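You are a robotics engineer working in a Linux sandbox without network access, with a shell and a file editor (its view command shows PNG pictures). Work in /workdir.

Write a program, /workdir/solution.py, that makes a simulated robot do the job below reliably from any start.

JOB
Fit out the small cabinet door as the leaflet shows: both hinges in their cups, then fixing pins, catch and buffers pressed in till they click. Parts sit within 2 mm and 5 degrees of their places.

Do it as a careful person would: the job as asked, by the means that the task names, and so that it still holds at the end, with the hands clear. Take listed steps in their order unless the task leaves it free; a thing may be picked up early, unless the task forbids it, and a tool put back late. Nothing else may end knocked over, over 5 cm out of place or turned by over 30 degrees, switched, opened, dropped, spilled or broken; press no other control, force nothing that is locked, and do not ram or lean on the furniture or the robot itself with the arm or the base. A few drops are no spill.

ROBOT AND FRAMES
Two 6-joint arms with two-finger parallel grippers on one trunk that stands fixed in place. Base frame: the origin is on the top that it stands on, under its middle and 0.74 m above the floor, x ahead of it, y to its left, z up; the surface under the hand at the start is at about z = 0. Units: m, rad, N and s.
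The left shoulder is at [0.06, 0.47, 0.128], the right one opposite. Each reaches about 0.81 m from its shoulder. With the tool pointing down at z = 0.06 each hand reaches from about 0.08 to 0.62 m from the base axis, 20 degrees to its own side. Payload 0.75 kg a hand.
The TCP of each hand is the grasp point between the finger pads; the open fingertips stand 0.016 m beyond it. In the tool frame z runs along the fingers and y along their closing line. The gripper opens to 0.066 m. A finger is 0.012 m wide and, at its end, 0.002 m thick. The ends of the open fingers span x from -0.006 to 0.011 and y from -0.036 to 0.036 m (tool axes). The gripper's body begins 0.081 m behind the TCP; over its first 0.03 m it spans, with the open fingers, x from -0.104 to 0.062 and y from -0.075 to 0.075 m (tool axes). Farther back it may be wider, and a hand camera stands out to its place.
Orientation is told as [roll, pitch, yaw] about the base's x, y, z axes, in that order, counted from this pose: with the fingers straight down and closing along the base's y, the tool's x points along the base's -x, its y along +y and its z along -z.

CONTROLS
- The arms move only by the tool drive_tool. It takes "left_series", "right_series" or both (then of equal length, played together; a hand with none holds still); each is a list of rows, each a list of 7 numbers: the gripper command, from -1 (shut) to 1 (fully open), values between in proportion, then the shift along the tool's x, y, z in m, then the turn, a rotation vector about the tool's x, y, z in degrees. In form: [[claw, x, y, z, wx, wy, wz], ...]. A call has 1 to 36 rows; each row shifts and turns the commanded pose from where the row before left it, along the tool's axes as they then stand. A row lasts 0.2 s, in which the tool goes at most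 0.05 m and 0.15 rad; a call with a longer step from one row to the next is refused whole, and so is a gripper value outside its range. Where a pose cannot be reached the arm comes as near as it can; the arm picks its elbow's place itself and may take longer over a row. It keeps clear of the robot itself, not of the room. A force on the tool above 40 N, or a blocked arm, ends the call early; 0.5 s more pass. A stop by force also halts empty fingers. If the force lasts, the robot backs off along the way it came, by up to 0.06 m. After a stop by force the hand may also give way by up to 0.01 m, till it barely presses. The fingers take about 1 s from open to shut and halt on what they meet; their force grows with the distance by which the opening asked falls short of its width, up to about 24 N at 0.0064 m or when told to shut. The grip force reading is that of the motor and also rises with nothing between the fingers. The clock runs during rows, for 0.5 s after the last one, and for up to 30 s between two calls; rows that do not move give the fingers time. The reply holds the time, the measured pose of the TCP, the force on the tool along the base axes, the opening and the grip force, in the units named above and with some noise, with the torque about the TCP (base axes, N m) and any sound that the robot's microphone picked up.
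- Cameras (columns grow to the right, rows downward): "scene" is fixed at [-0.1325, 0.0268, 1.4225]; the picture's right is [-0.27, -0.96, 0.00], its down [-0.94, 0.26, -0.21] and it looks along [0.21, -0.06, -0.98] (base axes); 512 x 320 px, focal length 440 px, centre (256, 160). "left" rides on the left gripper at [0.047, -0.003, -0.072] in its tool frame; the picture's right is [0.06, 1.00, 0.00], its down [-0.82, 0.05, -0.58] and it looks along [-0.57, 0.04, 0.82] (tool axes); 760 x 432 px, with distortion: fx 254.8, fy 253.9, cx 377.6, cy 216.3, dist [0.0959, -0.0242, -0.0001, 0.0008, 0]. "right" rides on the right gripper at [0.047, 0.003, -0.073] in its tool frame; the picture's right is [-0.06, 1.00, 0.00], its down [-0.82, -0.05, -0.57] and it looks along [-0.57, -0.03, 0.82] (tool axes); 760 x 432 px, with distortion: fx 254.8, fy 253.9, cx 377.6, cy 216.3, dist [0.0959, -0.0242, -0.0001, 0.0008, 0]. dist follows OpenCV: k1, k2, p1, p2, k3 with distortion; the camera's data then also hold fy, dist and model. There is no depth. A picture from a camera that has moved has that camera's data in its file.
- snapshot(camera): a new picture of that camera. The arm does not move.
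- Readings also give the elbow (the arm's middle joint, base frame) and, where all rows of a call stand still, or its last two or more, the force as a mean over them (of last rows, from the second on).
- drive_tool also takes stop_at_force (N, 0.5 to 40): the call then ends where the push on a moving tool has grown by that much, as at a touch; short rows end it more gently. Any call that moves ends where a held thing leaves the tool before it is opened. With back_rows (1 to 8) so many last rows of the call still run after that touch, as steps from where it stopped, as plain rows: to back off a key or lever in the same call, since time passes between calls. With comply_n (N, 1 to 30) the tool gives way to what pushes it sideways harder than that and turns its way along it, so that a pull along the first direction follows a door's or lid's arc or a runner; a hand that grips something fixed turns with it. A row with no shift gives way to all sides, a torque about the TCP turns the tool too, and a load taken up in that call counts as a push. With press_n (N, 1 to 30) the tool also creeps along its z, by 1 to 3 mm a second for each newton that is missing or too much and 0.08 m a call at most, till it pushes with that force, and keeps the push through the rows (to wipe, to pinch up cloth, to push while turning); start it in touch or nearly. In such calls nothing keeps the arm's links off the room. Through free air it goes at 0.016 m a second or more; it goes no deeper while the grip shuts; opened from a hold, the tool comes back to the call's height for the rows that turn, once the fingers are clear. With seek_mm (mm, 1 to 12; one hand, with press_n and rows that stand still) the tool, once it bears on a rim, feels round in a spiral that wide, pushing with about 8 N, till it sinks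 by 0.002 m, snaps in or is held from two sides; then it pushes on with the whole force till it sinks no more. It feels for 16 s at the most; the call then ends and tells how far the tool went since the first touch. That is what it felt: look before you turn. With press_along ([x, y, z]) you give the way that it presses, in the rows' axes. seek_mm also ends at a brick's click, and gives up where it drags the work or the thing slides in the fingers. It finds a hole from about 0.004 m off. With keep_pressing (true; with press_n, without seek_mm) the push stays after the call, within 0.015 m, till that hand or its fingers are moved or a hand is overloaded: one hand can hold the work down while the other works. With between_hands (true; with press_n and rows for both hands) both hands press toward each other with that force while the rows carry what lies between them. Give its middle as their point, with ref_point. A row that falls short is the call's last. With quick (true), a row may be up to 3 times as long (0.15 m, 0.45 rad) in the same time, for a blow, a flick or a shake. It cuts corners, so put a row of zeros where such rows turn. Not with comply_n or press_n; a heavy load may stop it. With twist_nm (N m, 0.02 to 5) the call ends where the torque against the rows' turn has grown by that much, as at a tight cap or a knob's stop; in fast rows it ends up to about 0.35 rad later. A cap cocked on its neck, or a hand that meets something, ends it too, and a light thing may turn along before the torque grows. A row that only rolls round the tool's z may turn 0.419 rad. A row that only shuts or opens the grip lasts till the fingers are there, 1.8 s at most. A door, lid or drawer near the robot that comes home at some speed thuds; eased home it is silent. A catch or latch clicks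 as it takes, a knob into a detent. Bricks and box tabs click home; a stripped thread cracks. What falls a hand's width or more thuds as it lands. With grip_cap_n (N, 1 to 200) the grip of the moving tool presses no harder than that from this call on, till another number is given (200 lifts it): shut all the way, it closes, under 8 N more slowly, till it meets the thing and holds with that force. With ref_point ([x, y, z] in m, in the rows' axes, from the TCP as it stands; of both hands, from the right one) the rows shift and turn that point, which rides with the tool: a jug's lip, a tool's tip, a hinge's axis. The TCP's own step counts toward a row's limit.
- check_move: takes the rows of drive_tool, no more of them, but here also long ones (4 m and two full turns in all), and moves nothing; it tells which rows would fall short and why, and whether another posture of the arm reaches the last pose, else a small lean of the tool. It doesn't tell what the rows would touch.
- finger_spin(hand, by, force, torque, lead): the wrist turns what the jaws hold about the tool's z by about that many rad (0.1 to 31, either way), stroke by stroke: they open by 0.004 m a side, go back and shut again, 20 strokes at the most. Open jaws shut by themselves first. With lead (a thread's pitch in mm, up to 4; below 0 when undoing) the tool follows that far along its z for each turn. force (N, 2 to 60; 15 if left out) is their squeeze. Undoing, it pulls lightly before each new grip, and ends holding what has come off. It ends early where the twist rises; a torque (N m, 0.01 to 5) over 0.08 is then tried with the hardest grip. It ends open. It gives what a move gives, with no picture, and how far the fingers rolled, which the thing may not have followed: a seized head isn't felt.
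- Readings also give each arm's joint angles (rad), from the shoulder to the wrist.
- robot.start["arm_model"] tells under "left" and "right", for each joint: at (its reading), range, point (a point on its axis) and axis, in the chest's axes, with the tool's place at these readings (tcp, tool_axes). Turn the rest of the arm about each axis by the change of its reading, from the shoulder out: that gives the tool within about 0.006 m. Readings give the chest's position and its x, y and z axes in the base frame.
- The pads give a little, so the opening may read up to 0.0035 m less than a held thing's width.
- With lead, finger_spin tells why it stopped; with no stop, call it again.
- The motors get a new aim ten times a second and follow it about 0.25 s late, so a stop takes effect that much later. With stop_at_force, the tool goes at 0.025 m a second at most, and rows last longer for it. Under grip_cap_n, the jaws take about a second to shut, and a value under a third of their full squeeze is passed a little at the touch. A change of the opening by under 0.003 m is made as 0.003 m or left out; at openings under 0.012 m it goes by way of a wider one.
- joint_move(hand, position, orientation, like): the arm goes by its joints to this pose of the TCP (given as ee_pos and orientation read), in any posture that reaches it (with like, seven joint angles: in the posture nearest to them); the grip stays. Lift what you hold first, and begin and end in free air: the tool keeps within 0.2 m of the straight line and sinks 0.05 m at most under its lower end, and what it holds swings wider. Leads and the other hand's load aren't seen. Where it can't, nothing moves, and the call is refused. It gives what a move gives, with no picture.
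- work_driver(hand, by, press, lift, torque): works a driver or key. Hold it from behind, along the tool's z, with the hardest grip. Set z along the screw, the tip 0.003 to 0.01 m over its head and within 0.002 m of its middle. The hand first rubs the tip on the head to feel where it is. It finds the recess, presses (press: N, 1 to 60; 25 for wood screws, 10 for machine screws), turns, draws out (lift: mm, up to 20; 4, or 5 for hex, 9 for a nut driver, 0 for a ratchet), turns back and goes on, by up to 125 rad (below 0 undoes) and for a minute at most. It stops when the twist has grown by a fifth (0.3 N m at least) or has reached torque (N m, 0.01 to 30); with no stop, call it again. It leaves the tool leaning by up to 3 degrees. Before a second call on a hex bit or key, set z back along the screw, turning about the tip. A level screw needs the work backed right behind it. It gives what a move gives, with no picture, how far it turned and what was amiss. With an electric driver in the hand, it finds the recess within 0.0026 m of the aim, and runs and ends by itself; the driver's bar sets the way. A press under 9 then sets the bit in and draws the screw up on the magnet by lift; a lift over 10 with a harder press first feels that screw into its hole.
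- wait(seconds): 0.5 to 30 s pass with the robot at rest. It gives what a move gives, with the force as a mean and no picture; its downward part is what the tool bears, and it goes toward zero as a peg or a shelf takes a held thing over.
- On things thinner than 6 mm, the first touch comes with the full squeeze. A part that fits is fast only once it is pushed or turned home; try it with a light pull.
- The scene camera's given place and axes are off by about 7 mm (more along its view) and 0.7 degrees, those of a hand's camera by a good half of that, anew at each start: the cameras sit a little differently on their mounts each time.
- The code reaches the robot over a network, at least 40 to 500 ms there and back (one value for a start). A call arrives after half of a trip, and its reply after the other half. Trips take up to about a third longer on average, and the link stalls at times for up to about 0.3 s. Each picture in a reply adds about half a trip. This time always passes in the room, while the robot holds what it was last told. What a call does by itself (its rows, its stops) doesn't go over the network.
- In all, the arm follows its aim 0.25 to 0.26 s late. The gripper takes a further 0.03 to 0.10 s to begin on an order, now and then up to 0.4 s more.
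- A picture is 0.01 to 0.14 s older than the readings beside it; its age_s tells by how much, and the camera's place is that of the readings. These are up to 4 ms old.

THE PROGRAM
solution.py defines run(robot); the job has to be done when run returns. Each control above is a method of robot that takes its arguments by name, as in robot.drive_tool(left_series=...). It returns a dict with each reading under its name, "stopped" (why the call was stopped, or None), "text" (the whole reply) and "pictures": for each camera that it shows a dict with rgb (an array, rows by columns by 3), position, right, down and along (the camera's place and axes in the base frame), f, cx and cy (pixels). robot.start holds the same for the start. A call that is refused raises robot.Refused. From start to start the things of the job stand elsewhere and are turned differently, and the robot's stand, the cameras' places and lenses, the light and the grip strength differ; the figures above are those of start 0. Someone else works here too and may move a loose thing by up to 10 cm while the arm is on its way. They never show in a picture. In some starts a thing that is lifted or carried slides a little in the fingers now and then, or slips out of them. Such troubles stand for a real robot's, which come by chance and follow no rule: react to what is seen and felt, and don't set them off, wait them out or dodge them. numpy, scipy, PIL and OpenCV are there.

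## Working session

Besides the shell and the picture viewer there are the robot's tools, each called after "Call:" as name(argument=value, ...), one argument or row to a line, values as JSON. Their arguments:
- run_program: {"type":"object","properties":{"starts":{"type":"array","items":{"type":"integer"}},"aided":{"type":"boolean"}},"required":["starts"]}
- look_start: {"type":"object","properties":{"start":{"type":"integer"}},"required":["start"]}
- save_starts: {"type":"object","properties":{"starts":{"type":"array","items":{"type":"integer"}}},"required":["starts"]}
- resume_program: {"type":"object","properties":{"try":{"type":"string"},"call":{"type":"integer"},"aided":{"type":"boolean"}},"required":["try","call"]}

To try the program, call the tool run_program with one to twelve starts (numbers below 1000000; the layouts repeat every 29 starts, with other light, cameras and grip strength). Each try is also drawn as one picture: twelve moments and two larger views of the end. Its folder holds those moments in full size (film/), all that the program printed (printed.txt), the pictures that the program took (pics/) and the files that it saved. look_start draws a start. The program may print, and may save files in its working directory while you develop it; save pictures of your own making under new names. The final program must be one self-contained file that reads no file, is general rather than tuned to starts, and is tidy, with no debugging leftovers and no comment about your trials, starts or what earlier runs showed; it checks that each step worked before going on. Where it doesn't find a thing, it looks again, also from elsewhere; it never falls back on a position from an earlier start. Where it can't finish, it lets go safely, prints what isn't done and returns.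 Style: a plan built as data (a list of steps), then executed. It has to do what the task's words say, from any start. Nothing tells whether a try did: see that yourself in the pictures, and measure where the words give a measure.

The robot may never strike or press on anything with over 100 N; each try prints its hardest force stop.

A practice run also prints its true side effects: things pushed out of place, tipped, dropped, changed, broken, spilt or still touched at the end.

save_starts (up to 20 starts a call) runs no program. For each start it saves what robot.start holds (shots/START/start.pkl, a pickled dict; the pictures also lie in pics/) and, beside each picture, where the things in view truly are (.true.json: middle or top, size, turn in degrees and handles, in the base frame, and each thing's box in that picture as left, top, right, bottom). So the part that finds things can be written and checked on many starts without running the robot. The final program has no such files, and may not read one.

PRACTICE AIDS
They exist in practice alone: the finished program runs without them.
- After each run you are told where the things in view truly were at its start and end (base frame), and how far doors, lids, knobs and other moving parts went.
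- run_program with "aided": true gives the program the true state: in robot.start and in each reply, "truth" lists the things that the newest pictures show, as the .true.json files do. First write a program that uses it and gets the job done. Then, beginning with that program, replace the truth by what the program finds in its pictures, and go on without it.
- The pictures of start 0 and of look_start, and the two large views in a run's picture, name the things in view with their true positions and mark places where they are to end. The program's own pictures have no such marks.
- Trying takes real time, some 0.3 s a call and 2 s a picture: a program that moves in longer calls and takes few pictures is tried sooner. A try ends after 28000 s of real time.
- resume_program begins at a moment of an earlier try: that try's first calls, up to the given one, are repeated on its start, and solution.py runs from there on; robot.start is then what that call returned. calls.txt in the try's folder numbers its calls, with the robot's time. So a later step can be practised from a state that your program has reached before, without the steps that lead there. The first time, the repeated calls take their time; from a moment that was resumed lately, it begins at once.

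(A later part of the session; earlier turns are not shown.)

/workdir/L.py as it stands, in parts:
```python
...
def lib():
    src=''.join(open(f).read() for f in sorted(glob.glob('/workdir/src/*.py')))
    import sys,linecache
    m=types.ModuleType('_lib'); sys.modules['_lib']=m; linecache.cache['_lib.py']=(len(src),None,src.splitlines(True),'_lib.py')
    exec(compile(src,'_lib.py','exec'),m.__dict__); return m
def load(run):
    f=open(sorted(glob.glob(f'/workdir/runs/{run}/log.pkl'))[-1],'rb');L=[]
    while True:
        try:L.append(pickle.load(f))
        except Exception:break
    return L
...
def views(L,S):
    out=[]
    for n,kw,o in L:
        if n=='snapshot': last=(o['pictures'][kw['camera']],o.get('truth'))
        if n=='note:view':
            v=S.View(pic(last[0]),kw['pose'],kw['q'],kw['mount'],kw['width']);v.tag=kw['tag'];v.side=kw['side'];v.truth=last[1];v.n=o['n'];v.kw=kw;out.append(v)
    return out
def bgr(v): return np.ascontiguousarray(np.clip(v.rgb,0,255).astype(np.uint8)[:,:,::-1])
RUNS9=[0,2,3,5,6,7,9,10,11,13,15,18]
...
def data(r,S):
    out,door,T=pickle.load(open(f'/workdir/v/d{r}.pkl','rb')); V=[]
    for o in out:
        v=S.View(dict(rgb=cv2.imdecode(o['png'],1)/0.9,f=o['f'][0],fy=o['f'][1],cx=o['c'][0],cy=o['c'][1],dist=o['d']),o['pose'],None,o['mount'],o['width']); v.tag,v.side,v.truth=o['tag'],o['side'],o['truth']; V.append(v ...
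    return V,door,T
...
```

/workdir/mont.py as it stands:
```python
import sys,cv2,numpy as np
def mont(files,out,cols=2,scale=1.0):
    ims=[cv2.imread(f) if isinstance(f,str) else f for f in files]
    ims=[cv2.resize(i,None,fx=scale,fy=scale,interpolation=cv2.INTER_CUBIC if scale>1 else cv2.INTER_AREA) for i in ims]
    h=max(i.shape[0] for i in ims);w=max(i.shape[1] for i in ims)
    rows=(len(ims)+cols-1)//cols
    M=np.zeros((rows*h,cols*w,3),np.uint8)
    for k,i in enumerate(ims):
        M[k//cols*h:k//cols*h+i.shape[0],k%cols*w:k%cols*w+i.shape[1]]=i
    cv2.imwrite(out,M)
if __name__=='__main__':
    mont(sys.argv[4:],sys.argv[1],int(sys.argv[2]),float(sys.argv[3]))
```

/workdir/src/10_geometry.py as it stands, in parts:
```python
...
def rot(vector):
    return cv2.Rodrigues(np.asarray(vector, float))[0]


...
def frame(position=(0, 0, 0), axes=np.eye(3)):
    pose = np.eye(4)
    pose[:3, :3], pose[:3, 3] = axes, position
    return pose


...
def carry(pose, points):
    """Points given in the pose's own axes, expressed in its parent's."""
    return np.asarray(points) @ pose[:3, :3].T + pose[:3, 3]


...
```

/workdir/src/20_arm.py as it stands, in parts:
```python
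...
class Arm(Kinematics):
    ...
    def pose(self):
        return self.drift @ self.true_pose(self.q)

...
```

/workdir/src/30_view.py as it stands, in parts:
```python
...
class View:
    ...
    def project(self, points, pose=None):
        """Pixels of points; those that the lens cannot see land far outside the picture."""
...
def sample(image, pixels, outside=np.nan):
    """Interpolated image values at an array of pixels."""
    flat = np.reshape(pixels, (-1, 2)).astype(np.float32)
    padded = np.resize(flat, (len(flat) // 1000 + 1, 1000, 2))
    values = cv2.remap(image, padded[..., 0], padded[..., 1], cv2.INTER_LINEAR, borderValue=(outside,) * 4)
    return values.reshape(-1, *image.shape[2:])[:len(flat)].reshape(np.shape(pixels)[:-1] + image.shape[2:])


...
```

```bash
cd /workdir; cat dev/log.py dev/common.py dev/e5.py L.py
```

```text
class Tap:
    """Development only: logs every call."""
    def __init__(s, robot):
        import pickle
        s.r = robot; s.start = robot.start; s.Refused = robot.Refused; s.f = open('log.pkl', 'wb'); s.n = 0
        s.truth = robot.start.get('truth'); s.put('start', {}, robot.start)
    def put(s, name, kw, out):
        import pickle
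        o = dict(out)
        o['pictures'] = {c: {a: (cv2.imencode('.png', b)[1] if a == 'rgb' else b) for a, b in p.items()} for c, p in out.get('pictures', {}).items()}
        pickle.dump((name, kw, o), s.f); s.f.flush()
    def note(s, name, **kw):
        import pickle
        pickle.dump(('note:' + name, kw, {'n': s.n}), s.f); s.f.flush()
    def __getattr__(s, name):
        def call(**kw):
            out = getattr(s.r, name)(**kw); s.n += 1; s.put(name, kw, out)
            if 'truth' in out: s.truth = out['truth']
            return out
        return call

CAL=[((0.25,0.17,0.22),50,0,0,0),((0.27,0.08,0.13),62,-12,0,0),((0.25,0.04,0.12),60,30,0,0),((0.30,0.05,0.13),60,0,0,-70),
     ((0.24,0.04,0.13),60,10,-25,40),((0.30,0.05,0.13),55,10,25,0),((0.27,-0.02,0.15),60,35,0,150),((0.27,0.02,0.11),60,15,0,-120)]
class Lab:
    def __init__(s,robot):
        s.robot=robot=Tap(robot); s.arms={k:Arm(robot,k) for k in('left','right')}; s.door=None; s.seen=[]
        for a in s.arms.values(): s.home(a)
        for a in s.arms.values():
            o=a.outward
            for k,(p,az,lean,side,roll) in enumerate(CAL):
                p=np.array(p)*[1,o,1]
                if k: p[:2]+=(s.door[:2,3]-[0.3,0])*[0.6,0.5]
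                T=frame(p,tool_axes(-o*az*DEG,lean*DEG,o*side*DEG)@rot(UP*o*roll*DEG))
                while a.slack(a.joints_for(T))<0.02: T=shifted(T,np.array([0.004,o*0.01,0]))
                s.go(a,T); v=s.snap(a,'cal')
                if k==0:
                    d,sc=rough_door(v)
                    if s.door is None: s.door=d
                    v.pose=s.door@inverse(d)@v.pose
                pose,H,n=sight_door(v,s.door,8*MM if k<3 else 4*MM,(2.5 if k<3 else 1.5)*DEG)
                robot.note('sight',side=a.side,k=k,n=n,d=twist_between(v.pose,pose),H=H,pose=pose,door=s.door)
                if n>50:
                    C=np.linalg.inv(H+np.eye(6))+np.diag(np.r_[[0.3*MM]*3,[0.07*DEG]*3]**2)
                    a.sightings.append((v.q,pose,np.linalg.cholesky(np.linalg.inv(C)).T)); a.calibrate()
            s.home(a)
        t=[t for t in s.seen if t['name']=='small cabinet door'][0]
        s.W=s.door@inverse(frame([*t['centre'][:2],0.018]))
    def go(s,a,T):
        ok=a.follow(a.joint_line(a.q,a.joints_at(T)))
        if not ok: print('!!',a.side,T[:3,3].round(2),a.reply['stopped'])
    def home(s,a):
        if a.pose[2,3]<0.1: a.slide(shifted(a.pose,-a.pose[:3,2]*0.02+UP*0.05))
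        s.go(a,frame([0.30,a.outward*0.40,0.23],tool_axes(-a.outward*10*DEG)))
    def snap(s,a,tag,**kw):
        v=a.snapshot(); s.robot.note('view',side=a.side,tag=tag,pose=v.pose,q=v.q,mount=v.mount,width=v.width,**kw)
        s.seen=[t for t in s.seen if not any(t['name']==u['name'] and np.linalg.norm(np.subtract(t['centre'],u['centre']))<0.002 for u in s.robot.truth)]+list(s.robot.truth)
        return v
    def near(s,name,p):
        t=min([t for t in s.robot.truth if name in t['name']],key=lambda t:np.linalg.norm(carry(s.W,t['centre'])-p))
        return t
    def place(s,t): return s.W@frame(t['centre'],rot(UP*t['yaw']*DEG))
    def fix(s,a,tag,**kw):
        v=s.snap(a,tag,**kw); pose,H,n=sight_door(v,s.door,2*MM,0.5*DEG)
        if n>25: a.drift=pose@inverse(v.pose)
        s.robot.note('fix',n=n,pose=pose,d=twist_between(v.pose,pose))
        return v

def run(robot):
    lab=Lab(robot); robot=lab.robot; L,R=lab.arms['left'],lab.arms['right']; door=lab.door
    def say(*a): print(*a,file=open('out.txt','a'))
    def st(a): return f"tcp{(carry(inverse(door),a.pose[:3,3])*1000).round(1)} w{a.width*1000:.1f} F{a.force.round(1)} {a.reply['stopped']} snd:{a.reply.get('sound')}"
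    def short(t): return f"{(carry(inverse(door)@lab.W,t['centre'])*1000).round(0)} yaw{t['yaw']} tilt{t['tilt']} z{t['foot_top_z']}"
    c=door[:3,3]+[-0.02,0,0]
    def grasp(a,G,open_w,tag):
        a.open_to(open_w); back=shifted(G,-G[:3,2]*0.02+UP*0.015)
        lab.go(a,shifted(back,UP*0.05)); a.slide(back); 
        if tag[0]=='d': lab.fix(a,tag+'_before')
        else: a.drift=np.eye(4); lab.snap(a,tag+'_before')
        a.slide(shifted(G,UP*0.005)); a.settle(shifted(G,UP*0.005),within=1*MM,tries=3); a.slide(G); say(tag,'at',(twist_between(G,a.pose)*1000).round(1),st(a))
        a.open_to(0); T=a.pose; say(tag,'shut',st(a)); lab.snap(a,tag+'_shut')
        a.slide(shifted(T,UP*0.05)); lab.snap(a,tag+'_held'); say(tag,'lifted',st(a))
        return T
    def lower(a,G,tag,width,above=0.012):
        lab.go(a,shifted(G,UP*0.06)); a.slide(shifted(G,UP*above)); lab.fix(a,tag+'_over'); e=a.settle(shifted(G,UP*above)); lab.fix(a,tag+'_settled'); say(tag,'settled',round(e*1000,1),st(a))
        for z in np.arange(above-0.003,-0.0031,-0.003):
            a.slide(shifted(G,UP*z)); say(tag,f'z{z*1000:.0f}',st(a))
        lab.snap(a,tag+'_down'); say(short(lab.near(name,G[:3,3])))
        a.open_to(width); a.slide(shifted(a.pose,-G[:3,2]*0.025+UP*0.02)); lab.fix(a,tag+'_left'); t=lab.near(name,G[:3,3]); say(tag,'left',short(t)); return t
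    # hinges
    name='hinge'
    hinge=lambda t: lab.place(t)@frame([0,-0.018,-0.004],rot(UP*np.pi/2))
    hs=[t for t in lab.seen if 'hinge' in t['name']]
    for t,cup,a in zip(hs,CUPS[::-1],(R,)):
        H=hinge(t); opts=[H@frame([0.022,0,0.025],tool_axes(az)) for az in (0,np.pi)]
        goal=frame(c+[-0.02,0,0.0115],door[:3,:3])
        G=max(opts,key=lambda G:min(L.slack(L.joints_for(G)),L.slack(L.joints_for(goal@inverse(H)@G)))-0.01*abs(L.joints_for(G)[5]))
        T=grasp(L,G,0.036,'t_hinge'); t=lower(L,goal@inverse(H)@T,'stage_hinge',0.036,0.006)
        if a is R: lab.home(L)
        H=hinge(t); G=H@frame([0.022,0,0.010],tool_axes(0,25*DEG))@frame([-0.002,0,-0.014])
        for az in (-40,40): lab.go(a,frame(c+[0,0.04*a.outward,0.08],tool_axes(az*DEG,0))); lab.fix(a,'look_hinge')
        T=grasp(a,G,0.036,'d_hinge'); t=lower(a,door@frame(cup)@inverse(H)@T,'fit_hinge',0.036,0.015); lab.home(a)
    for r,w in ((0.42,70),(0.25,60),(0.38,42),(0.37,10)):
        lab.go(R,frame(R.shoulder*[1,1,0]+r*heading(w*DEG)+UP*0.2,tool_axes(w*DEG,-5*DEG))); lab.snap(R,'survey')
    for name,hole,radius,mid,z0 in (('pin',PIN_HOLES[2],0.006,0.0065,0.002),('buffer',BUFFER_HOLES[1],0.0075,0.0045,0)):
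        a=R; name={'pin':'fixing pin'}.get(name,name)
        t=max([t for t in lab.seen if name in t['name'] and t['foot_top_z'][1]<0.016 and abs(t['centre'][1])>0.15],key=lambda t:t['centre'][0]-abs(t['centre'][1]+0.35))
        head=lambda t: lab.place(t)@frame([-mid,0,0])
        H=head(t); opts=[H@frame(axes=tool_axes(az))@frame([-0.0025,0,-0.0125]) for az in (0,np.pi)]
        az=bearing(c-a.shoulder)
        goal=frame(c+[0,-0.03,radius],rot(UP*az))
        G=min(opts,key=lambda G:abs(a.joints_for(G)[5]))
        T=grasp(a,G,0.03,'t_'+name); t=lower(a,goal@inverse(H)@T,'stage_'+name,0.03,0.006)
        H=head(t); G=H@frame(axes=tool_axes(0,50*DEG))@frame([-0.001,0,-0.0135])
        T=grasp(a,G,0.03,'d_'+name)
        az=bearing(carry(door,hole)-a.shoulder)+(np.pi if name!='buffer' else 0)
        if name!='buffer': az=np.pi
        final=frame(carry(door,hole)+UP*(z0+0.005),rot(UP*az)@rot(Y*np.pi/2))
        a.slide(shifted(a.pose,UP*0.04))
        t=lower(a,shifted(final,UP*0.006)@inverse(H)@T,'fit_'+name,0.03,0.012)
        a.slide(shifted(a.pose,UP*0.03)); a.open_to(0); P=frame(carry(door,hole)+UP*0.022,tool_axes(30*DEG,15*DEG if name!='buffer' else 0))@frame([-0.0025,0,-0.016])
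        lab.go(a,shifted(P,UP*0.04)); a.slide(P); lab.fix(a,'press_over'); a.settle(P); say('press',st(a))
        for z in range(3,36,3):
            a.slide(shifted(P,-UP*z*MM)) if z<4 else a.drive([[a.claw,*(P[:3,:3].T@(-UP*3*MM)),0,0,0]]); say('press',z,st(a))
            if 'click' in a.reply['text'] or a.reply['stopped']: say(a.reply['text']); break
        a.slide(shifted(P,UP*0.03)); lab.fix(a,'pressed'); say(short(lab.near(name,P[:3,3])))
        lab.home(a)
import pickle,glob,cv2,numpy as np,runpy,types,os
np.set_printoptions(precision=2,suppress=True,linewidth=200)
from mont import mont
def lib():
    src=''.join(open(f).read() for f in sorted(glob.glob('/workdir/src/*.py')))
    import sys,linecache
    m=types.ModuleType('_lib'); sys.modules['_lib']=m; linecache.cache['_lib.py']=(len(src),None,src.splitlines(True),'_lib.py')
    exec(compile(src,'_lib.py','exec'),m.__dict__); return m
def load(run):
    f=open(sorted(glob.glob(f'/workdir/runs/{run}/log.pkl'))[-1],'rb');L=[]
    while True:
        try:L.append(pickle.load(f))
        except Exception:break
    return L
def pic(p): return dict(p,rgb=cv2.imdecode(p['rgb'],1))
def views(L,S):
    out=[]
    for n,kw,o in L:
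        if n=='snapshot': last=(o['pictures'][kw['camera']],o.get('truth'))
        if n=='note:view':
            v=S.View(pic(last[0]),kw['pose'],kw['q'],kw['mount'],kw['width']);v.tag=kw['tag'];v.side=kw['side'];v.truth=last[1];v.n=o['n'];v.kw=kw;out.append(v)
    return out
def bgr(v): return np.ascontiguousarray(np.clip(v.rgb,0,255).astype(np.uint8)[:,:,::-1])
RUNS9=[0,2,3,5,6,7,9,10,11,13,15,18]
def door_of(L): return [kw['door'] for n,kw,o in L if n=='note:sight'][0]
def all_truth(L):
    seen={}
    for n,kw,o in L:
        for t in o.get('truth') or []: seen[(t['name'],tuple(t['centre']))]=t
    return list(seen.values())
def to_world(L,S):
    d=[t for t in all_truth(L) if t['name']=='small cabinet door'][0]
    return door_of(L)@S.inverse(S.frame([*d['centre'][:2],0.018]))
def crop(im,c,h,s):
    M=np.array([[s,0,s*(h-c[0])],[0,s,s*(h-c[1])]],float)
    return cv2.warpAffine(im,M,(int(2*h*s),int(2*h*s)),flags=cv2.INTER_CUBIC)
def whiten(L,V,S):
    door=door_of(L); g=np.array([[x,y,0] for x in np.linspace(-.07,.05,7) for y in np.linspace(-.1,.1,9)])
    for side in ('left','right'):
        w=[]
        for v in V:
            if v.side==side and v.tag=='cal':
                p=v.project(S.carry(door,g)); c=S.sample(v.rgb,p); w+=list(c[(p[:,1]<165)&(c.min(1)>100)&(c.max(1)<250)])
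        w=np.array(w); w=np.median(w/w.mean(1,keepdims=True),0)
        for v in V:
            if v.side==side: v.rgb=(v.rgb/w).astype(np.float32)
    return V
def data(r,S):
    out,door,T=pickle.load(open(f'/workdir/v/d{r}.pkl','rb')); V=[]
    for o in out:
        v=S.View(dict(rgb=cv2.imdecode(o['png'],1)/0.9,f=o['f'][0],fy=o['f'][1],cx=o['c'][0],cy=o['c'][1],dist=o['d']),o['pose'],None,o['mount'],o['width']); v.tag,v.side,v.truth=o['tag'],o['side'],o['truth']; V.append(v)
    return V,door,T
def kind_of(t,S): return {'pin-on hinge':S.HINGE,'fixing pin':S.PIN,'door buffer':S.BUFFER,'press-in catch':S.CATCH}.get(t['name'])
def draw(v,part,S,h=None,size=220,txt='',gamma=0.7):
    c=v.project(part.place); h=h or 1.25*part.kind.radius*255/max(0.03,(part.place-v.pose[:3,3])@v.pose[:3,2])+6; s=size/2/h
    im=crop((255*(bgr(v)/255.)**gamma).astype(np.uint8),c,h,s)
    for p in (v.project(S.carry(part.pose,S.outline(v,part.kind,part.pose)[0]))-c+h)*s: cv2.circle(im,(int(p[0]),int(p[1])),1,(0,255,0),-1)
    cv2.putText(im,txt,(2,12),0,0.42,(255,255,0)); return im
```

```bash
cd /workdir; cat mont.py; ls shots/0 shots/0/pics runs/011_start10 runs/011_start10/film; cat runs/011_start10/out.txt runs/010_start10/out.txt; python3 -c "
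import json;d=json.load(open('shots/0/pics/000_scene.true.json'));print(json.dumps(d)[:3500])"
```

```text
import sys,cv2,numpy as np
def mont(files,out,cols=2,scale=1.0):
    ims=[cv2.imread(f) if isinstance(f,str) else f for f in files]
    ims=[cv2.resize(i,None,fx=scale,fy=scale,interpolation=cv2.INTER_CUBIC if scale>1 else cv2.INTER_AREA) for i in ims]
    h=max(i.shape[0] for i in ims);w=max(i.shape[1] for i in ims)
    rows=(len(ims)+cols-1)//cols
    M=np.zeros((rows*h,cols*w,3),np.uint8)
    for k,i in enumerate(ims):
        M[k//cols*h:k//cols*h+i.shape[0],k%cols*w:k%cols*w+i.shape[1]]=i
    cv2.imwrite(out,M)
if __name__=='__main__':
    mont(sys.argv[4:],sys.argv[1],int(sys.argv[2]),float(sys.argv[3]))
runs/011_start10:
calls.txt
film
film.png
log.pkl
out.txt
pics
printed.txt
solution.py

runs/011_start10/film:
00_0s.png
01_11s.png
02_32s.png
03_47s.png
04_59s.png
05_82s.png
06_96s.png
07_116s.png
08_135s.png
09_150s.png
10_179s.png
11_198s.png

shots/0:
pics
start.pkl

shots/0/pics:
000_left.json
000_left.png
000_left.true.json
000_right.json
000_right.png
000_right.true.json
000_scene.json
000_scene.png
000_scene.true.json
t_hinge at [-0.1  0.6 -0.3  1.5 -4.1 -0.4] tcp[ 41.  246.1  17.7] w36.0 F[-0.3 -0.9  1.1] None snd:None
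t_hinge shut tcp[ 41.2 246.   17.3] w15.2 F[ 2.  -0.1  6.6] None snd:None
t_hinge lifted tcp[ 40.2 246.7  66. ] w15.2 F[ 0.9  0.6 -2.4] None snd:None
stage_hinge settled 0.6 tcp[-17.3   2.6  41.9] w15.2 F[ 1.5 -0.7  1. ] None snd:None
stage_hinge z3 tcp[-17.1   2.6  39.9] w15.2 F[-1.2  1.6 -0.3] None snd:None
stage_hinge z0 tcp[-17.3   1.5  37.1] w15.2 F[-0.9  3.3 -1. ] None snd:None
stage_hinge z-3 tcp[-16.9   0.8  35. ] w15.2 F[ 0.8 -1.9  6.7] None snd:None
[-21.   1.  15.] yaw-90.0 tilt0 z[0.018, 0.049]
stage_hinge left [-21.   0.  15.] yaw-90.0 tilt0 z[0.018, 0.049]
d_hinge at [ 0.8 -0.2  0.  -1.7  1.7 -2.1] tcp[-20.3  -0.2  34.6] w36.0 F[0.  0.5 0.8] None snd:None
d_hinge shut tcp[-19.8   0.3  34.6] w15.2 F[0.4 0.9 6.2] None snd:None
d_hinge lifted tcp[-21.1  -1.6  81.3] w15.2 F[-0.7 -0.7 -2.8] None snd:None
fit_hinge settled 0.3 tcp[102.5 -89.7  38. ] w15.2 F[ 2.4  3.3 -2.3] None snd:None
fit_hinge z12 tcp[101.  -91.   35.7] w15.2 F[1.2 0.6 0.4] None snd:None
fit_hinge z9 tcp[101.8 -90.5  32.4] w15.2 F[ 0.2 -0.1  2.7] None snd:None
fit_hinge z6 tcp[102.4 -90.5  30.2] w15.2 F[ 0.4 -1.4  1.1] None snd:None
fit_hinge z3 tcp[102.  -90.5  24.8] w15.2 F[2.4 0.2 0.9] None snd:None
fit_hinge z0 tcp[102.2 -90.4  23.1] w15.2 F[ 1.8 -1.   1.7] None snd:None
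fit_hinge z-3 tcp[102.3 -90.   22.4] w15.2 F[-1.2 -1.4  7.1] None snd:None
[100. -90.   4.] yaw-90.0 tilt0 z[0.006, 0.037]
fit_hinge left [101. -90.   3.] yaw-90.0 tilt4 z[0.003, 0.038]
t_fixing pin at [-0.7  0.  -1.1  3.3 -4.4 -4. ] tcp[  67.3 -326.    -0.6] w30.0 F[-0.2 -0.4  1.7] None snd:None
t_fixing pin shut tcp[  66.3 -325.6   -1.8] w10.9 F[-0.3  0.1  1.3] None snd:None
t_fixing pin lifted tcp[  67.  -325.    48.5] w10.9 F[-1.1  0.3 -3.6] None snd:None
stage_fixing pin settled 0.4 tcp[-21.7 -27.8  22.2] w10.9 F[0.6 0.5 1.4] None snd:None
stage_fixing pin z3 tcp[-22.2 -28.9  17.9] w10.9 F[0.8 1.5 1.4] None snd:None
stage_fixing pin z0 tcp[-22.  -29.   15.9] w10.9 F[-0.6 -0.6  6.8] None snd:None
stage_fixing pin z-3 tcp[-22.2 -28.8  15.6] w10.9 F[-1.3 -3.2 14.6] None snd:None
[-19. -24.   6.] yaw145.0 tilt90 z[0.017, 0.031]
stage_fixing pin left [-18. -24.   6.] yaw-35.0 tilt90 z[0.017, 0.031]
t_hinge at [ 0.4 -0.6 -0.1 -2.5 -3.6 -1.3] tcp[ 41.5 244.9  17.9] w36.0 F[ 0.7 -0.6  1.7] None snd:None
t_hinge shut tcp[ 41.  245.3  16.8] w15.2 F[-1.2  0.   1.9] None snd:None
t_hinge lifted tcp[ 41.5 245.6  66.3] w15.2 F[ 0.6 -0.4 -3. ] None snd:None
stage_hinge settled 0.6 tcp[-18.1   2.3  41.4] w15.2 F[-1.8  3.9 -1.8] None snd:None
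stage_hinge z3 tcp[-18.    1.4  38.9] w15.2 F[ 3.6 -6.5 -0.5] None snd:None
stage_hinge z0 tcp[-18.2   1.7  38.1] w15.2 F[ 3.4 -6.2  0.7] None snd:None
stage_hinge z-3 tcp[-17.9   1.6  37.7] w15.2 F[-3.7  6.5  3.4] None snd:None
[-21.   1.  18.] yaw-90.0 tilt4 z[0.018, 0.054]
stage_hinge left [-21.   1.  15.] yaw-90.0 tilt0 z[0.018, 0.049]
d_hinge at [ 0.1  0.5 -0.4  1.1 -3.1 -1.8] tcp[-21.    1.5  34.2] w36.0 F[-0.8  0.9  1.7] None snd:None
d_hinge shut tcp[-20.7   1.4  33.7] w15.2 F[0.  0.3 7.1] None snd:None
d_hinge lifted tcp[-20.6   0.8  81.5] w15.2 F[ 0.  -1.4 -3.3] None snd:None
fit_hinge settled 0.6 tcp[101.7 -89.3  38.2] w15.2 F[ 1.4  2.  -1.4] None snd:None
fit_hinge z12 tcp[100.8 -90.1  34.4] w15.2 F[1.6 1.4 0.6] None snd:None
fit_hinge z9 tcp[100.9 -90.   31.7] w15.2 F[-1.9 -3.   0.3] None snd:None
fit_hinge z6 tcp[101.6 -89.6  30.9] w15.2 F[2.6 0.5 4.8] None snd:None
fit_hinge z3 tcp[101.1 -90.5  24.2] w15.2 F[2.2 0.7 1.6] None snd:None
fit_hinge z0 tcp[101.1 -90.6  22.2] w15.2 F[1.9 0.2 2. ] None snd:None
fit_hinge z-3 tcp[101.6 -89.9  21. ] w15.2 F[-0.1 -1.8  7.3] None snd:None
[101. -90.   4.] yaw-90.0 tilt1 z[0.006, 0.037]
fit_hinge left [101. -90.   3.] yaw-89.0 tilt4 z[0.003, 0.038]
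t_hinge at [ 0.2  0.2 -0.5  1.5  0.6 -2.2] tcp[ 81.7 383.9  17.5] w36.0 F[ 0.1 -0.8  1.8] None snd:None
t_hinge shut tcp[ 81.9 383.9  17.1] w15.2 F[0.9 0.7 5.8] None snd:None
t_hinge lifted tcp[ 81.5 384.4  66.5] w15.2 F[ 0.1 -0.2 -2.2] None snd:None
stage_hinge settled 0.6 tcp[-17.    1.4  41.3] w15.2 F[ 0.5 -3.   0.4] None snd:None
stage_hinge z3 tcp[-18.5   0.8  40.8] w15.2 F[-0.2 -2.1  1.3] None snd:None
stage_hinge z0 tcp[-17.3   1.8  34.9] w15.2 F[ 0.8 -0.3  1. ] None snd:None
stage_hinge z-3 tcp[-17.3   1.8  34.8] w15.2 F[-0.6 -0.2  5.3] None snd:None
[-22.   2.  15.] yaw-90.0 tilt0 z[0.018, 0.049]
stage_hinge left [-22.   2.  15.] yaw-90.0 tilt0 z[0.018, 0.049]
{"time_s": 0.0, "things": [{"name": "pin-on hinge", "centre": [0.099, 0.229, 0.015], "size": [0.068, 0.075, 0.03], "yaw": 80.0, "tilt": 0, "foot_top_z": [0.0, 0.031], "box": [163, 191, 185, 216]}, {"name": "pin-on hinge", "centre": [0.344, 0.371, 0.015], "size": [0.068, 0.075, 0.03], "yaw": -127.0, "tilt": 0, "foot_top_z": [0.0, 0.031], "box": [102, 132, 122, 151]}, {"name": "fixing pin", "centre": [0.37, -0.393, 0.006], "size": [0.012, 0.012, 0.023], "yaw": -56.0, "tilt": 90, "foot_top_z": [0.0, 0.012]}, {"name": "door buffer", "centre": [0.374, -0.156, 0.008], "size": [0.015, 0.015, 0.02], "yaw": 129.0, "tilt": 90, "foot_top_z": [0.0, 0.015]}, {"name": "press-in catch", "centre": [0.139, -0.1, 0.014], "size": [0.046, 0.016, 0.023], "yaw": -159.0, "tilt": 90, "foot_top_z": [0.0, 0.027], "box": [263, 159, 276, 173]}, {"name": "small cabinet door", "centre": [0.28, 0.025, 0.009], "size": [0.3, 0.21, 0.018], "yaw": -90.0, "tilt": 0, "foot_top_z": [0.0, 0.018], "box": [172, 94, 275, 177]}, {"name": "cabinet door leaflet", "centre": [0.563, 0.046, 0.133], "size": [0.42, 0.193, 0.265], "yaw": -87.0, "tilt": 0,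 "foot_top_z": [0.0, 0.265], "box": [109, 0, 262, 104]}]}
```

View /workdir/start0/pics/000_scene.png

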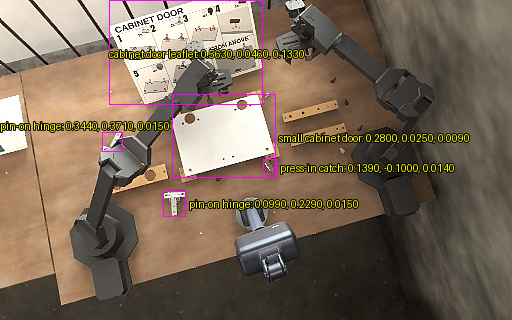

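```bash
cd /workdir; cat > /tmp/a.py <<'E'
import sys; sys.path.insert(0,'/workdir')
from L import *
S=lib(); L=load('011_start10'); V=views(L,S)
print([(i,v.tag) for i,v in enumerate(V)])
sel=[v for v in V if v.tag in('d_hinge_before','fit_hinge_settled','fit_hinge_left','t_fixing pin_before','t_fixing pin_held','stage_fixing pin_left')]
mont([bgr(v) for v in sel],'/workdir/v/m.png',2,1.0)
E
python3 /tmp/a.py; cat runs/011_start10/printed.txt | tail -20; cat runs/011_start10/calls.txt | tail -5
```

```text
[(0, 'cal'), (1, 'cal'), (2, 'cal'), (3, 'cal'), (4, 'cal'), (5, 'cal'), (6, 'cal'), (7, 'cal'), (8, 'cal'), (9, 'cal'), (10, 'cal'), (11, 'cal'), (12, 'cal'), (13, 'cal'), (14, 'cal'), (15, 'cal'), (16, 't_hinge_before'), (17, 't_hinge_shut'), (18, 't_hinge_held'), (19, 'stage_hinge_over'), (20, 'stage_hinge_settled'), (21, 'stage_hinge_down'), (22, 'stage_hinge_left'), (23, 'look_hinge'), (24, 'look_hinge'), (25, 'd_hinge_before'), (26, 'd_hinge_shut'), (27, 'd_hinge_held'), (28, 'fit_hinge_over'), (29, 'fit_hinge_settled'), (30, 'fit_hinge_down'), (31, 'fit_hinge_left'), (32, 'survey'), (33, 'survey'), (34, 'survey'), (35, 'survey'), (36, 't_fixing pin_before'), (37, 't_fixing pin_shut'), (38, 't_fixing pin_held'), (39, 'stage_fixing pin_over'), (40, 'stage_fixing pin_settled'), (41, 'stage_fixing pin_down'), (42, 'stage_fixing pin_left')]
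Traceback (most recent call last):
  File "solution.py", line 592, in run
    T=grasp(a,G,0.03,'d_'+name)
  File "solution.py", line 554, in grasp
    lab.go(a,shifted(back,UP*0.05)); a.slide(back);
    ~~~~~~^^^^^^^^^^^^^^^^^^^^^^^^^
  File "solution.py", line 527, in go
    ok=a.follow(a.joint_line(a.q,a.joints_at(T)))
                                 ~~~~~~~~~~~^^^
  File "solution.py", line 211, in joints_at
    raise Trouble(f"the {self.side} arm cannot reach there")
<run_path>.Trouble: the right arm cannot reach there
131 194.0 s snapshot
132 195.9 s drive_tool
133 197.0 s drive_tool
134 197.1 s snapshot
135 198.0 s drive_tool
```

View /workdir/v/m.png

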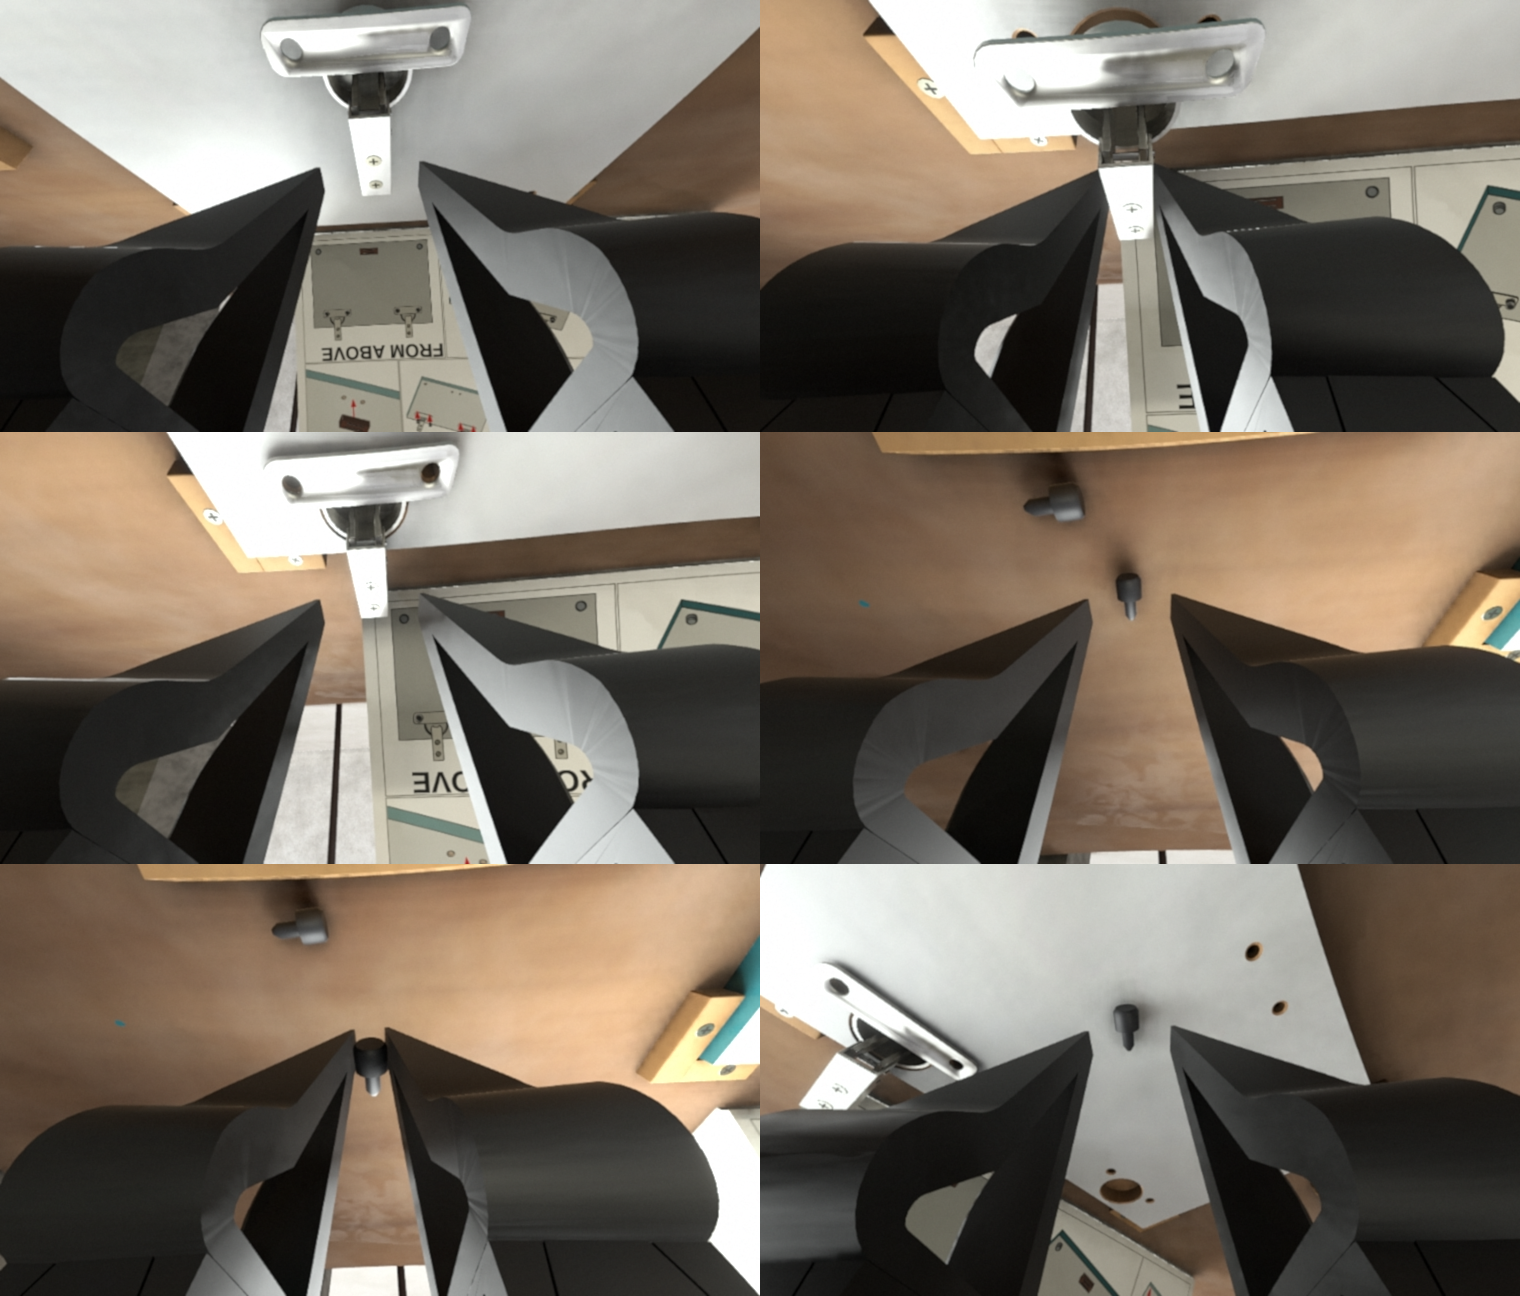

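```bash
cd /workdir; cat dev/e4.py | head -60; cat an11.py an12.py; ls v | head -80; python3 - <<'E'
from L import *
S=lib()
V,door,T=data(0,S)
print([(v.side[0],v.tag) for v in V]); print(door)
for t in T: print(t['name'],t['centre'],t['size'],t['yaw'],t['tilt'])
E
```

```text
CAL=[((0.25,0.17,0.22),50,0,0,0),((0.27,0.08,0.13),62,-12,0,0),((0.25,0.04,0.12),60,30,0,0),((0.30,0.05,0.13),60,0,0,-70),
     ((0.24,0.04,0.13),60,10,-25,40),((0.30,0.05,0.13),55,10,25,0),((0.27,-0.02,0.15),60,35,0,150),((0.27,0.02,0.11),60,15,0,-120)]
def run(robot):
    robot=Tap(robot)
    arms={s:Arm(robot,s) for s in('left','right')}
    def go(a,T):
        if a.slack(a.joints_for(T))<0: robot.note('skip',T=T); return
        ok=a.follow(a.joint_line(a.q,a.joints_at(T)))
        robot.note('go',side=a.side,err=twist_between(T,a.pose),ok=ok)
        if not ok: print('!!',a.side,T[:3,3].round(2),a.reply['stopped'])
    def home(a): go(a,frame([0.28,a.outward*0.42,0.23],tool_axes(-a.outward*10*DEG)))
    def snap(a,tag):
        v=a.snapshot(); seen.update({(t['name'],tuple(t['centre'])):t for t in robot.truth}); robot.note('view',side=a.side,tag=tag,pose=v.pose,q=v.q,mount=v.mount,width=v.width); return v
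    for a in arms.values(): home(a)
    door=None; seen={}
    for a in arms.values():
        o=a.outward
        for k,(p,az,lean,side,roll) in enumerate(CAL):
            p=np.array(p)*[1,o,1]
            if k: p[:2]+=(door[:2,3]-[0.3,0])*[0.6,0.5]
            T=frame(p,tool_axes(-o*az*DEG,lean*DEG,o*side*DEG)@rot(UP*o*roll*DEG))
            while a.slack(a.joints_for(T))<0.02: T=shifted(T,np.array([0.004,o*0.01,0]))
            go(a,T); v=snap(a,'cal')
            if k==0:
                d,sc=rough_door(v)
                if door is None: door=d
                v.pose=door@inverse(d)@v.pose
            pose,H,n=sight_door(v,door,8*MM if k<3 else 4*MM,(2.5 if k<3 else 1.5)*DEG)
            robot.note('sight',side=a.side,k=k,n=n,d=twist_between(v.pose,pose),H=H,pose=pose,door=door)
            if n>50:
                C=np.linalg.inv(H+np.eye(6))+np.diag(np.r_[[0.3*MM]*3,[0.07*DEG]*3]**2)
                a.sightings.append((v.q,pose,np.linalg.cholesky(np.linalg.inv(C)).T)); a.calibrate()
        T=frame(door[:3,3]*[1,0.3,1]+[0,o*0.05,0.07],tool_axes(-o*60*DEG)); go(a,shifted(T,UP*0.04)); go(a,T)
        for w in (0.066,0.03,0.0):
            a.open_to(w); snap(a,'fingers')
        a.open_to(0.066)
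        for d in ([2,0,0],[0,2,0],[0,0,-2],[-1,-1,0],[1,0,1]):
            T=shifted(T,np.array(d)*MM); n=robot.n; e=a.settle(T); robot.note('settle',e=e,calls=robot.n-n,st=a.stiction.copy())
        go(a,shifted(T,UP*0.1))
        robot.note('calib',side=a.side,cal=a.calibration,mount=a.mount())
        for r,w in ((0.42,70),(0.25,70),(0.22,40),(0.38,42),(0.37,10),(0.22,5)):
            go(a,frame(a.shoulder*[1,1,0]+r*heading(-o*w*DEG)+UP*0.2,tool_axes(-o*w*DEG,-5*DEG))); snap(a,'survey')
            for t in robot.truth: seen[(t['name'],tuple(t['centre']))]=t
        todo=[t for t in seen.values() if ('hinge' in t['name'])==(o>0) and t['size'][0]<0.1]
        for t in sorted(todo,key=lambda t:-abs(bearing(t['centre']-a.shoulder))):
            c=np.array(t['centre']); az=np.clip(bearing(c-a.shoulder),-1.25,1.25); r=np.hypot(*(c-a.shoulder)[:2])
            for lean,dist in itertools.product((0,-15,-30,15),(0.05,)):
                R=tool_axes(az,lean*DEG)
                if abs(bearing(c-a.shoulder))>1.3: R=rot(Y*20*DEG)@tool_axes(az)
                T=frame(c-R[:,2]*(dist+0.016+(0.02 if o>0 else 0)),R); q=a.joints_for(T)
                if a.slack(q)>0.01 and np.hypot(*(a.links(q)[1]-a.shoulder)[:2])>0.2 and (T[0,3]<0.42 or abs(T[1,3])>0.3 or lean>0): break
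            else: print('no view',c); continue
            try: a.slide(shifted(a.pose,UP*max(0,0.12-a.pose[2,3]))); go(a,shifted(T,UP*0.04)); a.slide(T); snap(a,'close')
            except Trouble: pass
        go(a,shifted(a.pose,UP*0.08)); home(a)
from L import *
import pickle,time,sys
S=lib()
rows=[]; ims=[]
for r in RUNS9[int(sys.argv[1])::2]:
    V,door,T=data(r,S); lf=[t for t in T if t['name']=='cabinet door leaflet'][0]; LF=S.inverse(S.frame(lf['centre'],S.rot(S.UP*lf['yaw']*S.DEG)))
    for k,v in enumerate(V):
        def wanted(p):
            q=S.carry(LF,p); return -0.02<p[0]<0.6 and abs(p[1])<0.57 and not(abs(q[0])<0.23 and q[1]>-0.1) and np.hypot(*p[:2])>0.06 and np.linalg.norm(p-v.pose[:3,3])<0.42
        t0=time.time(); F=S.find_parts(v,door,wanted); dt=time.time()-t0
        for p in F:
            t=min(T,key=lambda t:np.linalg.norm(t['centre']-p.place)+(0.02 if kind_of(t,S) is not p.kind else 0)); d=np.linalg.norm(t['centre']-p.place)
            rows.append(dict(r=r,k=k,tag=v.tag,kind=p.kind.name,true=(kind_of(t,S).name if kind_of(t,S) and d<(0.04 if 'hinge' in t['name'] else 0.015) else None),c=tuple(t['centre']),d=d,match=p.match,tone=0,dt=dt,dist=np.linalg.norm(p.place-v.pose[:3,3]),im=draw(v,p,S,size=160,txt=f"{r} {p.kind.name[:3]} {p.match:.2f} {0:.2f} {d*1000:.0f}")))
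        V[k]=None
pickle.dump(rows,open(f'v/rows{sys.argv[1]}.pkl','wb'))
from L import *
S=lib()
R=pickle.load(open('v/rows0.pkl','rb'))+pickle.load(open('v/rows1.pkl','rb'))
print('dt',np.percentile([x['dt'] for x in R],[50,90,100]))
import collections
G=collections.defaultdict(list)
for x in R: G[x['kind'],str(x['true'])].append(x)
for k,g in sorted(G.items()): print(k,len(g),'match',np.percentile([x['match'] for x in g],[0,10,50,90,100]),'d',np.percentile([x['d']*1000 for x in g],[50,90,100]))
for r in RUNS9:
    T=pickle.load(open(f'v/d{r}.pkl','rb'))[2]
    for t in T:
        K=kind_of(t,S)
        if K:
            g=[x for x in R if x['r']==r and x['c']==tuple(t['centre']) and x['kind']==K.name==x['true']]
            if not any(x['tag']=='survey' for x in g) or not any(x['tag']=='close' and x['dist']<0.2 for x in g): print(r,K.name,t['centre'],[(x['tag'][0],round(float(x['match']),2)) for x in g])
bad=[x for x in R if x['true'] is None]; bad2=[x for x in R if x['true']==x['kind'] and x['d']>0.006]
mont([x['im'] for x in sorted(bad,key=lambda x:-x['match'])[:36]+bad2[:24]],'v/a.png',12)
a.png
b.png
d0.pkl
d10.pkl
d11.pkl
d13.pkl
d15.pkl
d18.pkl
d2.pkl
d3.pkl
d5.pkl
d6.pkl
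d7.pkl
d9.pkl
hinges.png
keep.pkl
m.png
parts.png
rows0.pkl
rows1.pkl
s0_close.png
s0_survey.png
[('l', 'survey'), ('l', 'survey'), ('l', 'survey'), ('l', 'survey'), ('l', 'survey'), ('l', 'survey'), ('l', 'close'), ('l', 'close'), ('r', 'survey'), ('r', 'survey'), ('r', 'survey'), ('r', 'survey'), ('r', 'survey'), ('r', 'survey'), ('r', 'close'), ('r', 'close'), ('r', 'close'), ('r', 'close'), ('r', 'close'), ('r', 'close'), ('r', 'close')]
[[1.   0.   0.   0.28]
 [0.   1.   0.   0.03]
 [0.   0.   1.   0.02]
 [0.   0.   0.   1.  ]]
pin-on hinge [0.099, 0.229, 0.015] [0.068, 0.075, 0.03] 80.0 0
pin-on hinge [0.344, 0.371, 0.015] [0.068, 0.075, 0.03] -127.0 0
fixing pin [0.37, -0.393, 0.006] [0.012, 0.012, 0.023] -56.0 90
door buffer [0.374, -0.156, 0.008] [0.015, 0.015, 0.02] 129.0 90
press-in catch [0.139, -0.1, 0.014] [0.046, 0.016, 0.023] -159.0 90
small cabinet door [0.28, 0.025, 0.009] [0.3, 0.21, 0.018] -90.0 0
cabinet door leaflet [0.563, 0.046, 0.133] [0.42, 0.193, 0.265] -87.0 0
fixing pin [0.141, 0.072, 0.006] [0.012, 0.012, 0.023] -77.0 90
fixing pin [0.183, -0.427, 0.006] [0.012, 0.012, 0.023] -51.0 90
fixing pin [0.283, -0.409, 0.006] [0.012, 0.012, 0.023] -5.0 90
door buffer [0.123, -0.344, 0.008] [0.015, 0.015, 0.02] 20.0 90
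```

```bash
cd /workdir; cat > an13.py <<'E'
from L import *
S=lib()
CELL=0.002
G=np.stack(np.meshgrid(np.arange(-0.1,0.72,CELL),np.arange(-0.76,0.76,CELL),[0.0],indexing='ij'),-1)[:,:,0]
ims=[]
for r in RUNS9:
    V,door,T=data(r,S); acc=np.zeros(G.shape[:2]+(3,)); W=np.zeros(G.shape[:2])
    for v in V:
        if v.tag!='survey': continue
        p=v.project(G); d=np.linalg.norm(G-v.pose[:3,3],axis=2); w=S.sample(v.free,p,0)/d**8
        acc+=S.sample(v.rgb,p,0)*w[...,None]; W+=w
    im=np.clip(acc/(W[...,None]+1e-9),0,255).astype(np.uint8)[::-1,::-1,::-1].copy()
    lf=[t for t in T if t['name']=='cabinet door leaflet'][0]; LF=S.frame(lf['centre'],S.rot(S.UP*lf['yaw']*S.DEG))
    c=S.carry(LF,np.array([(1,1,0),(1,-1,0),(-1,-1,0),(-1,1,0)])*[0.21,0.0965,0]); px=np.c_[(0.76-c[:,1])/CELL-1,(0.72-c[:,0])/CELL-1]
    cv2.polylines(im,[np.int32(px)],True,(0,0,255)); cv2.putText(im,str(r),(5,20),0,0.7,(0,255,0)); ims.append(im)
    print(r,door[:2,3],lf['centre'],lf['yaw'])
mont(ims,'v/m.png',3,0.85)
E
python3 an13.py
```

```text
0 [0.28 0.03] [0.563, 0.046, 0.133] -87.0
2 [ 0.33 -0.03] [0.581, 0.026, 0.133] -88.0
3 [ 0.33 -0.03] [0.569, 0.078, 0.133] -91.0
5 [ 0.33 -0.03] [0.6, 0.028, 0.133] -96.0
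6 [0.28 0.03] [0.539, -0.033, 0.133] -88.0
7 [ 0.33 -0.03] [0.563, -0.081, 0.133] -93.0
9 [ 0.28 -0.07] [0.534, -0.07, 0.133] -99.0
10 [ 0.33 -0.03] [0.574, 0.086, 0.133] -90.0
11 [ 0.33 -0.03] [0.584, -0.088, 0.133] -82.0
13 [0.28 0.02] [0.532, -0.024, 0.133] -95.0
15 [ 0.33 -0.02] [0.613, -0.055, 0.133] -93.0
18 [0.33 0.03] [0.555, 0.111, 0.133] -90.0
```

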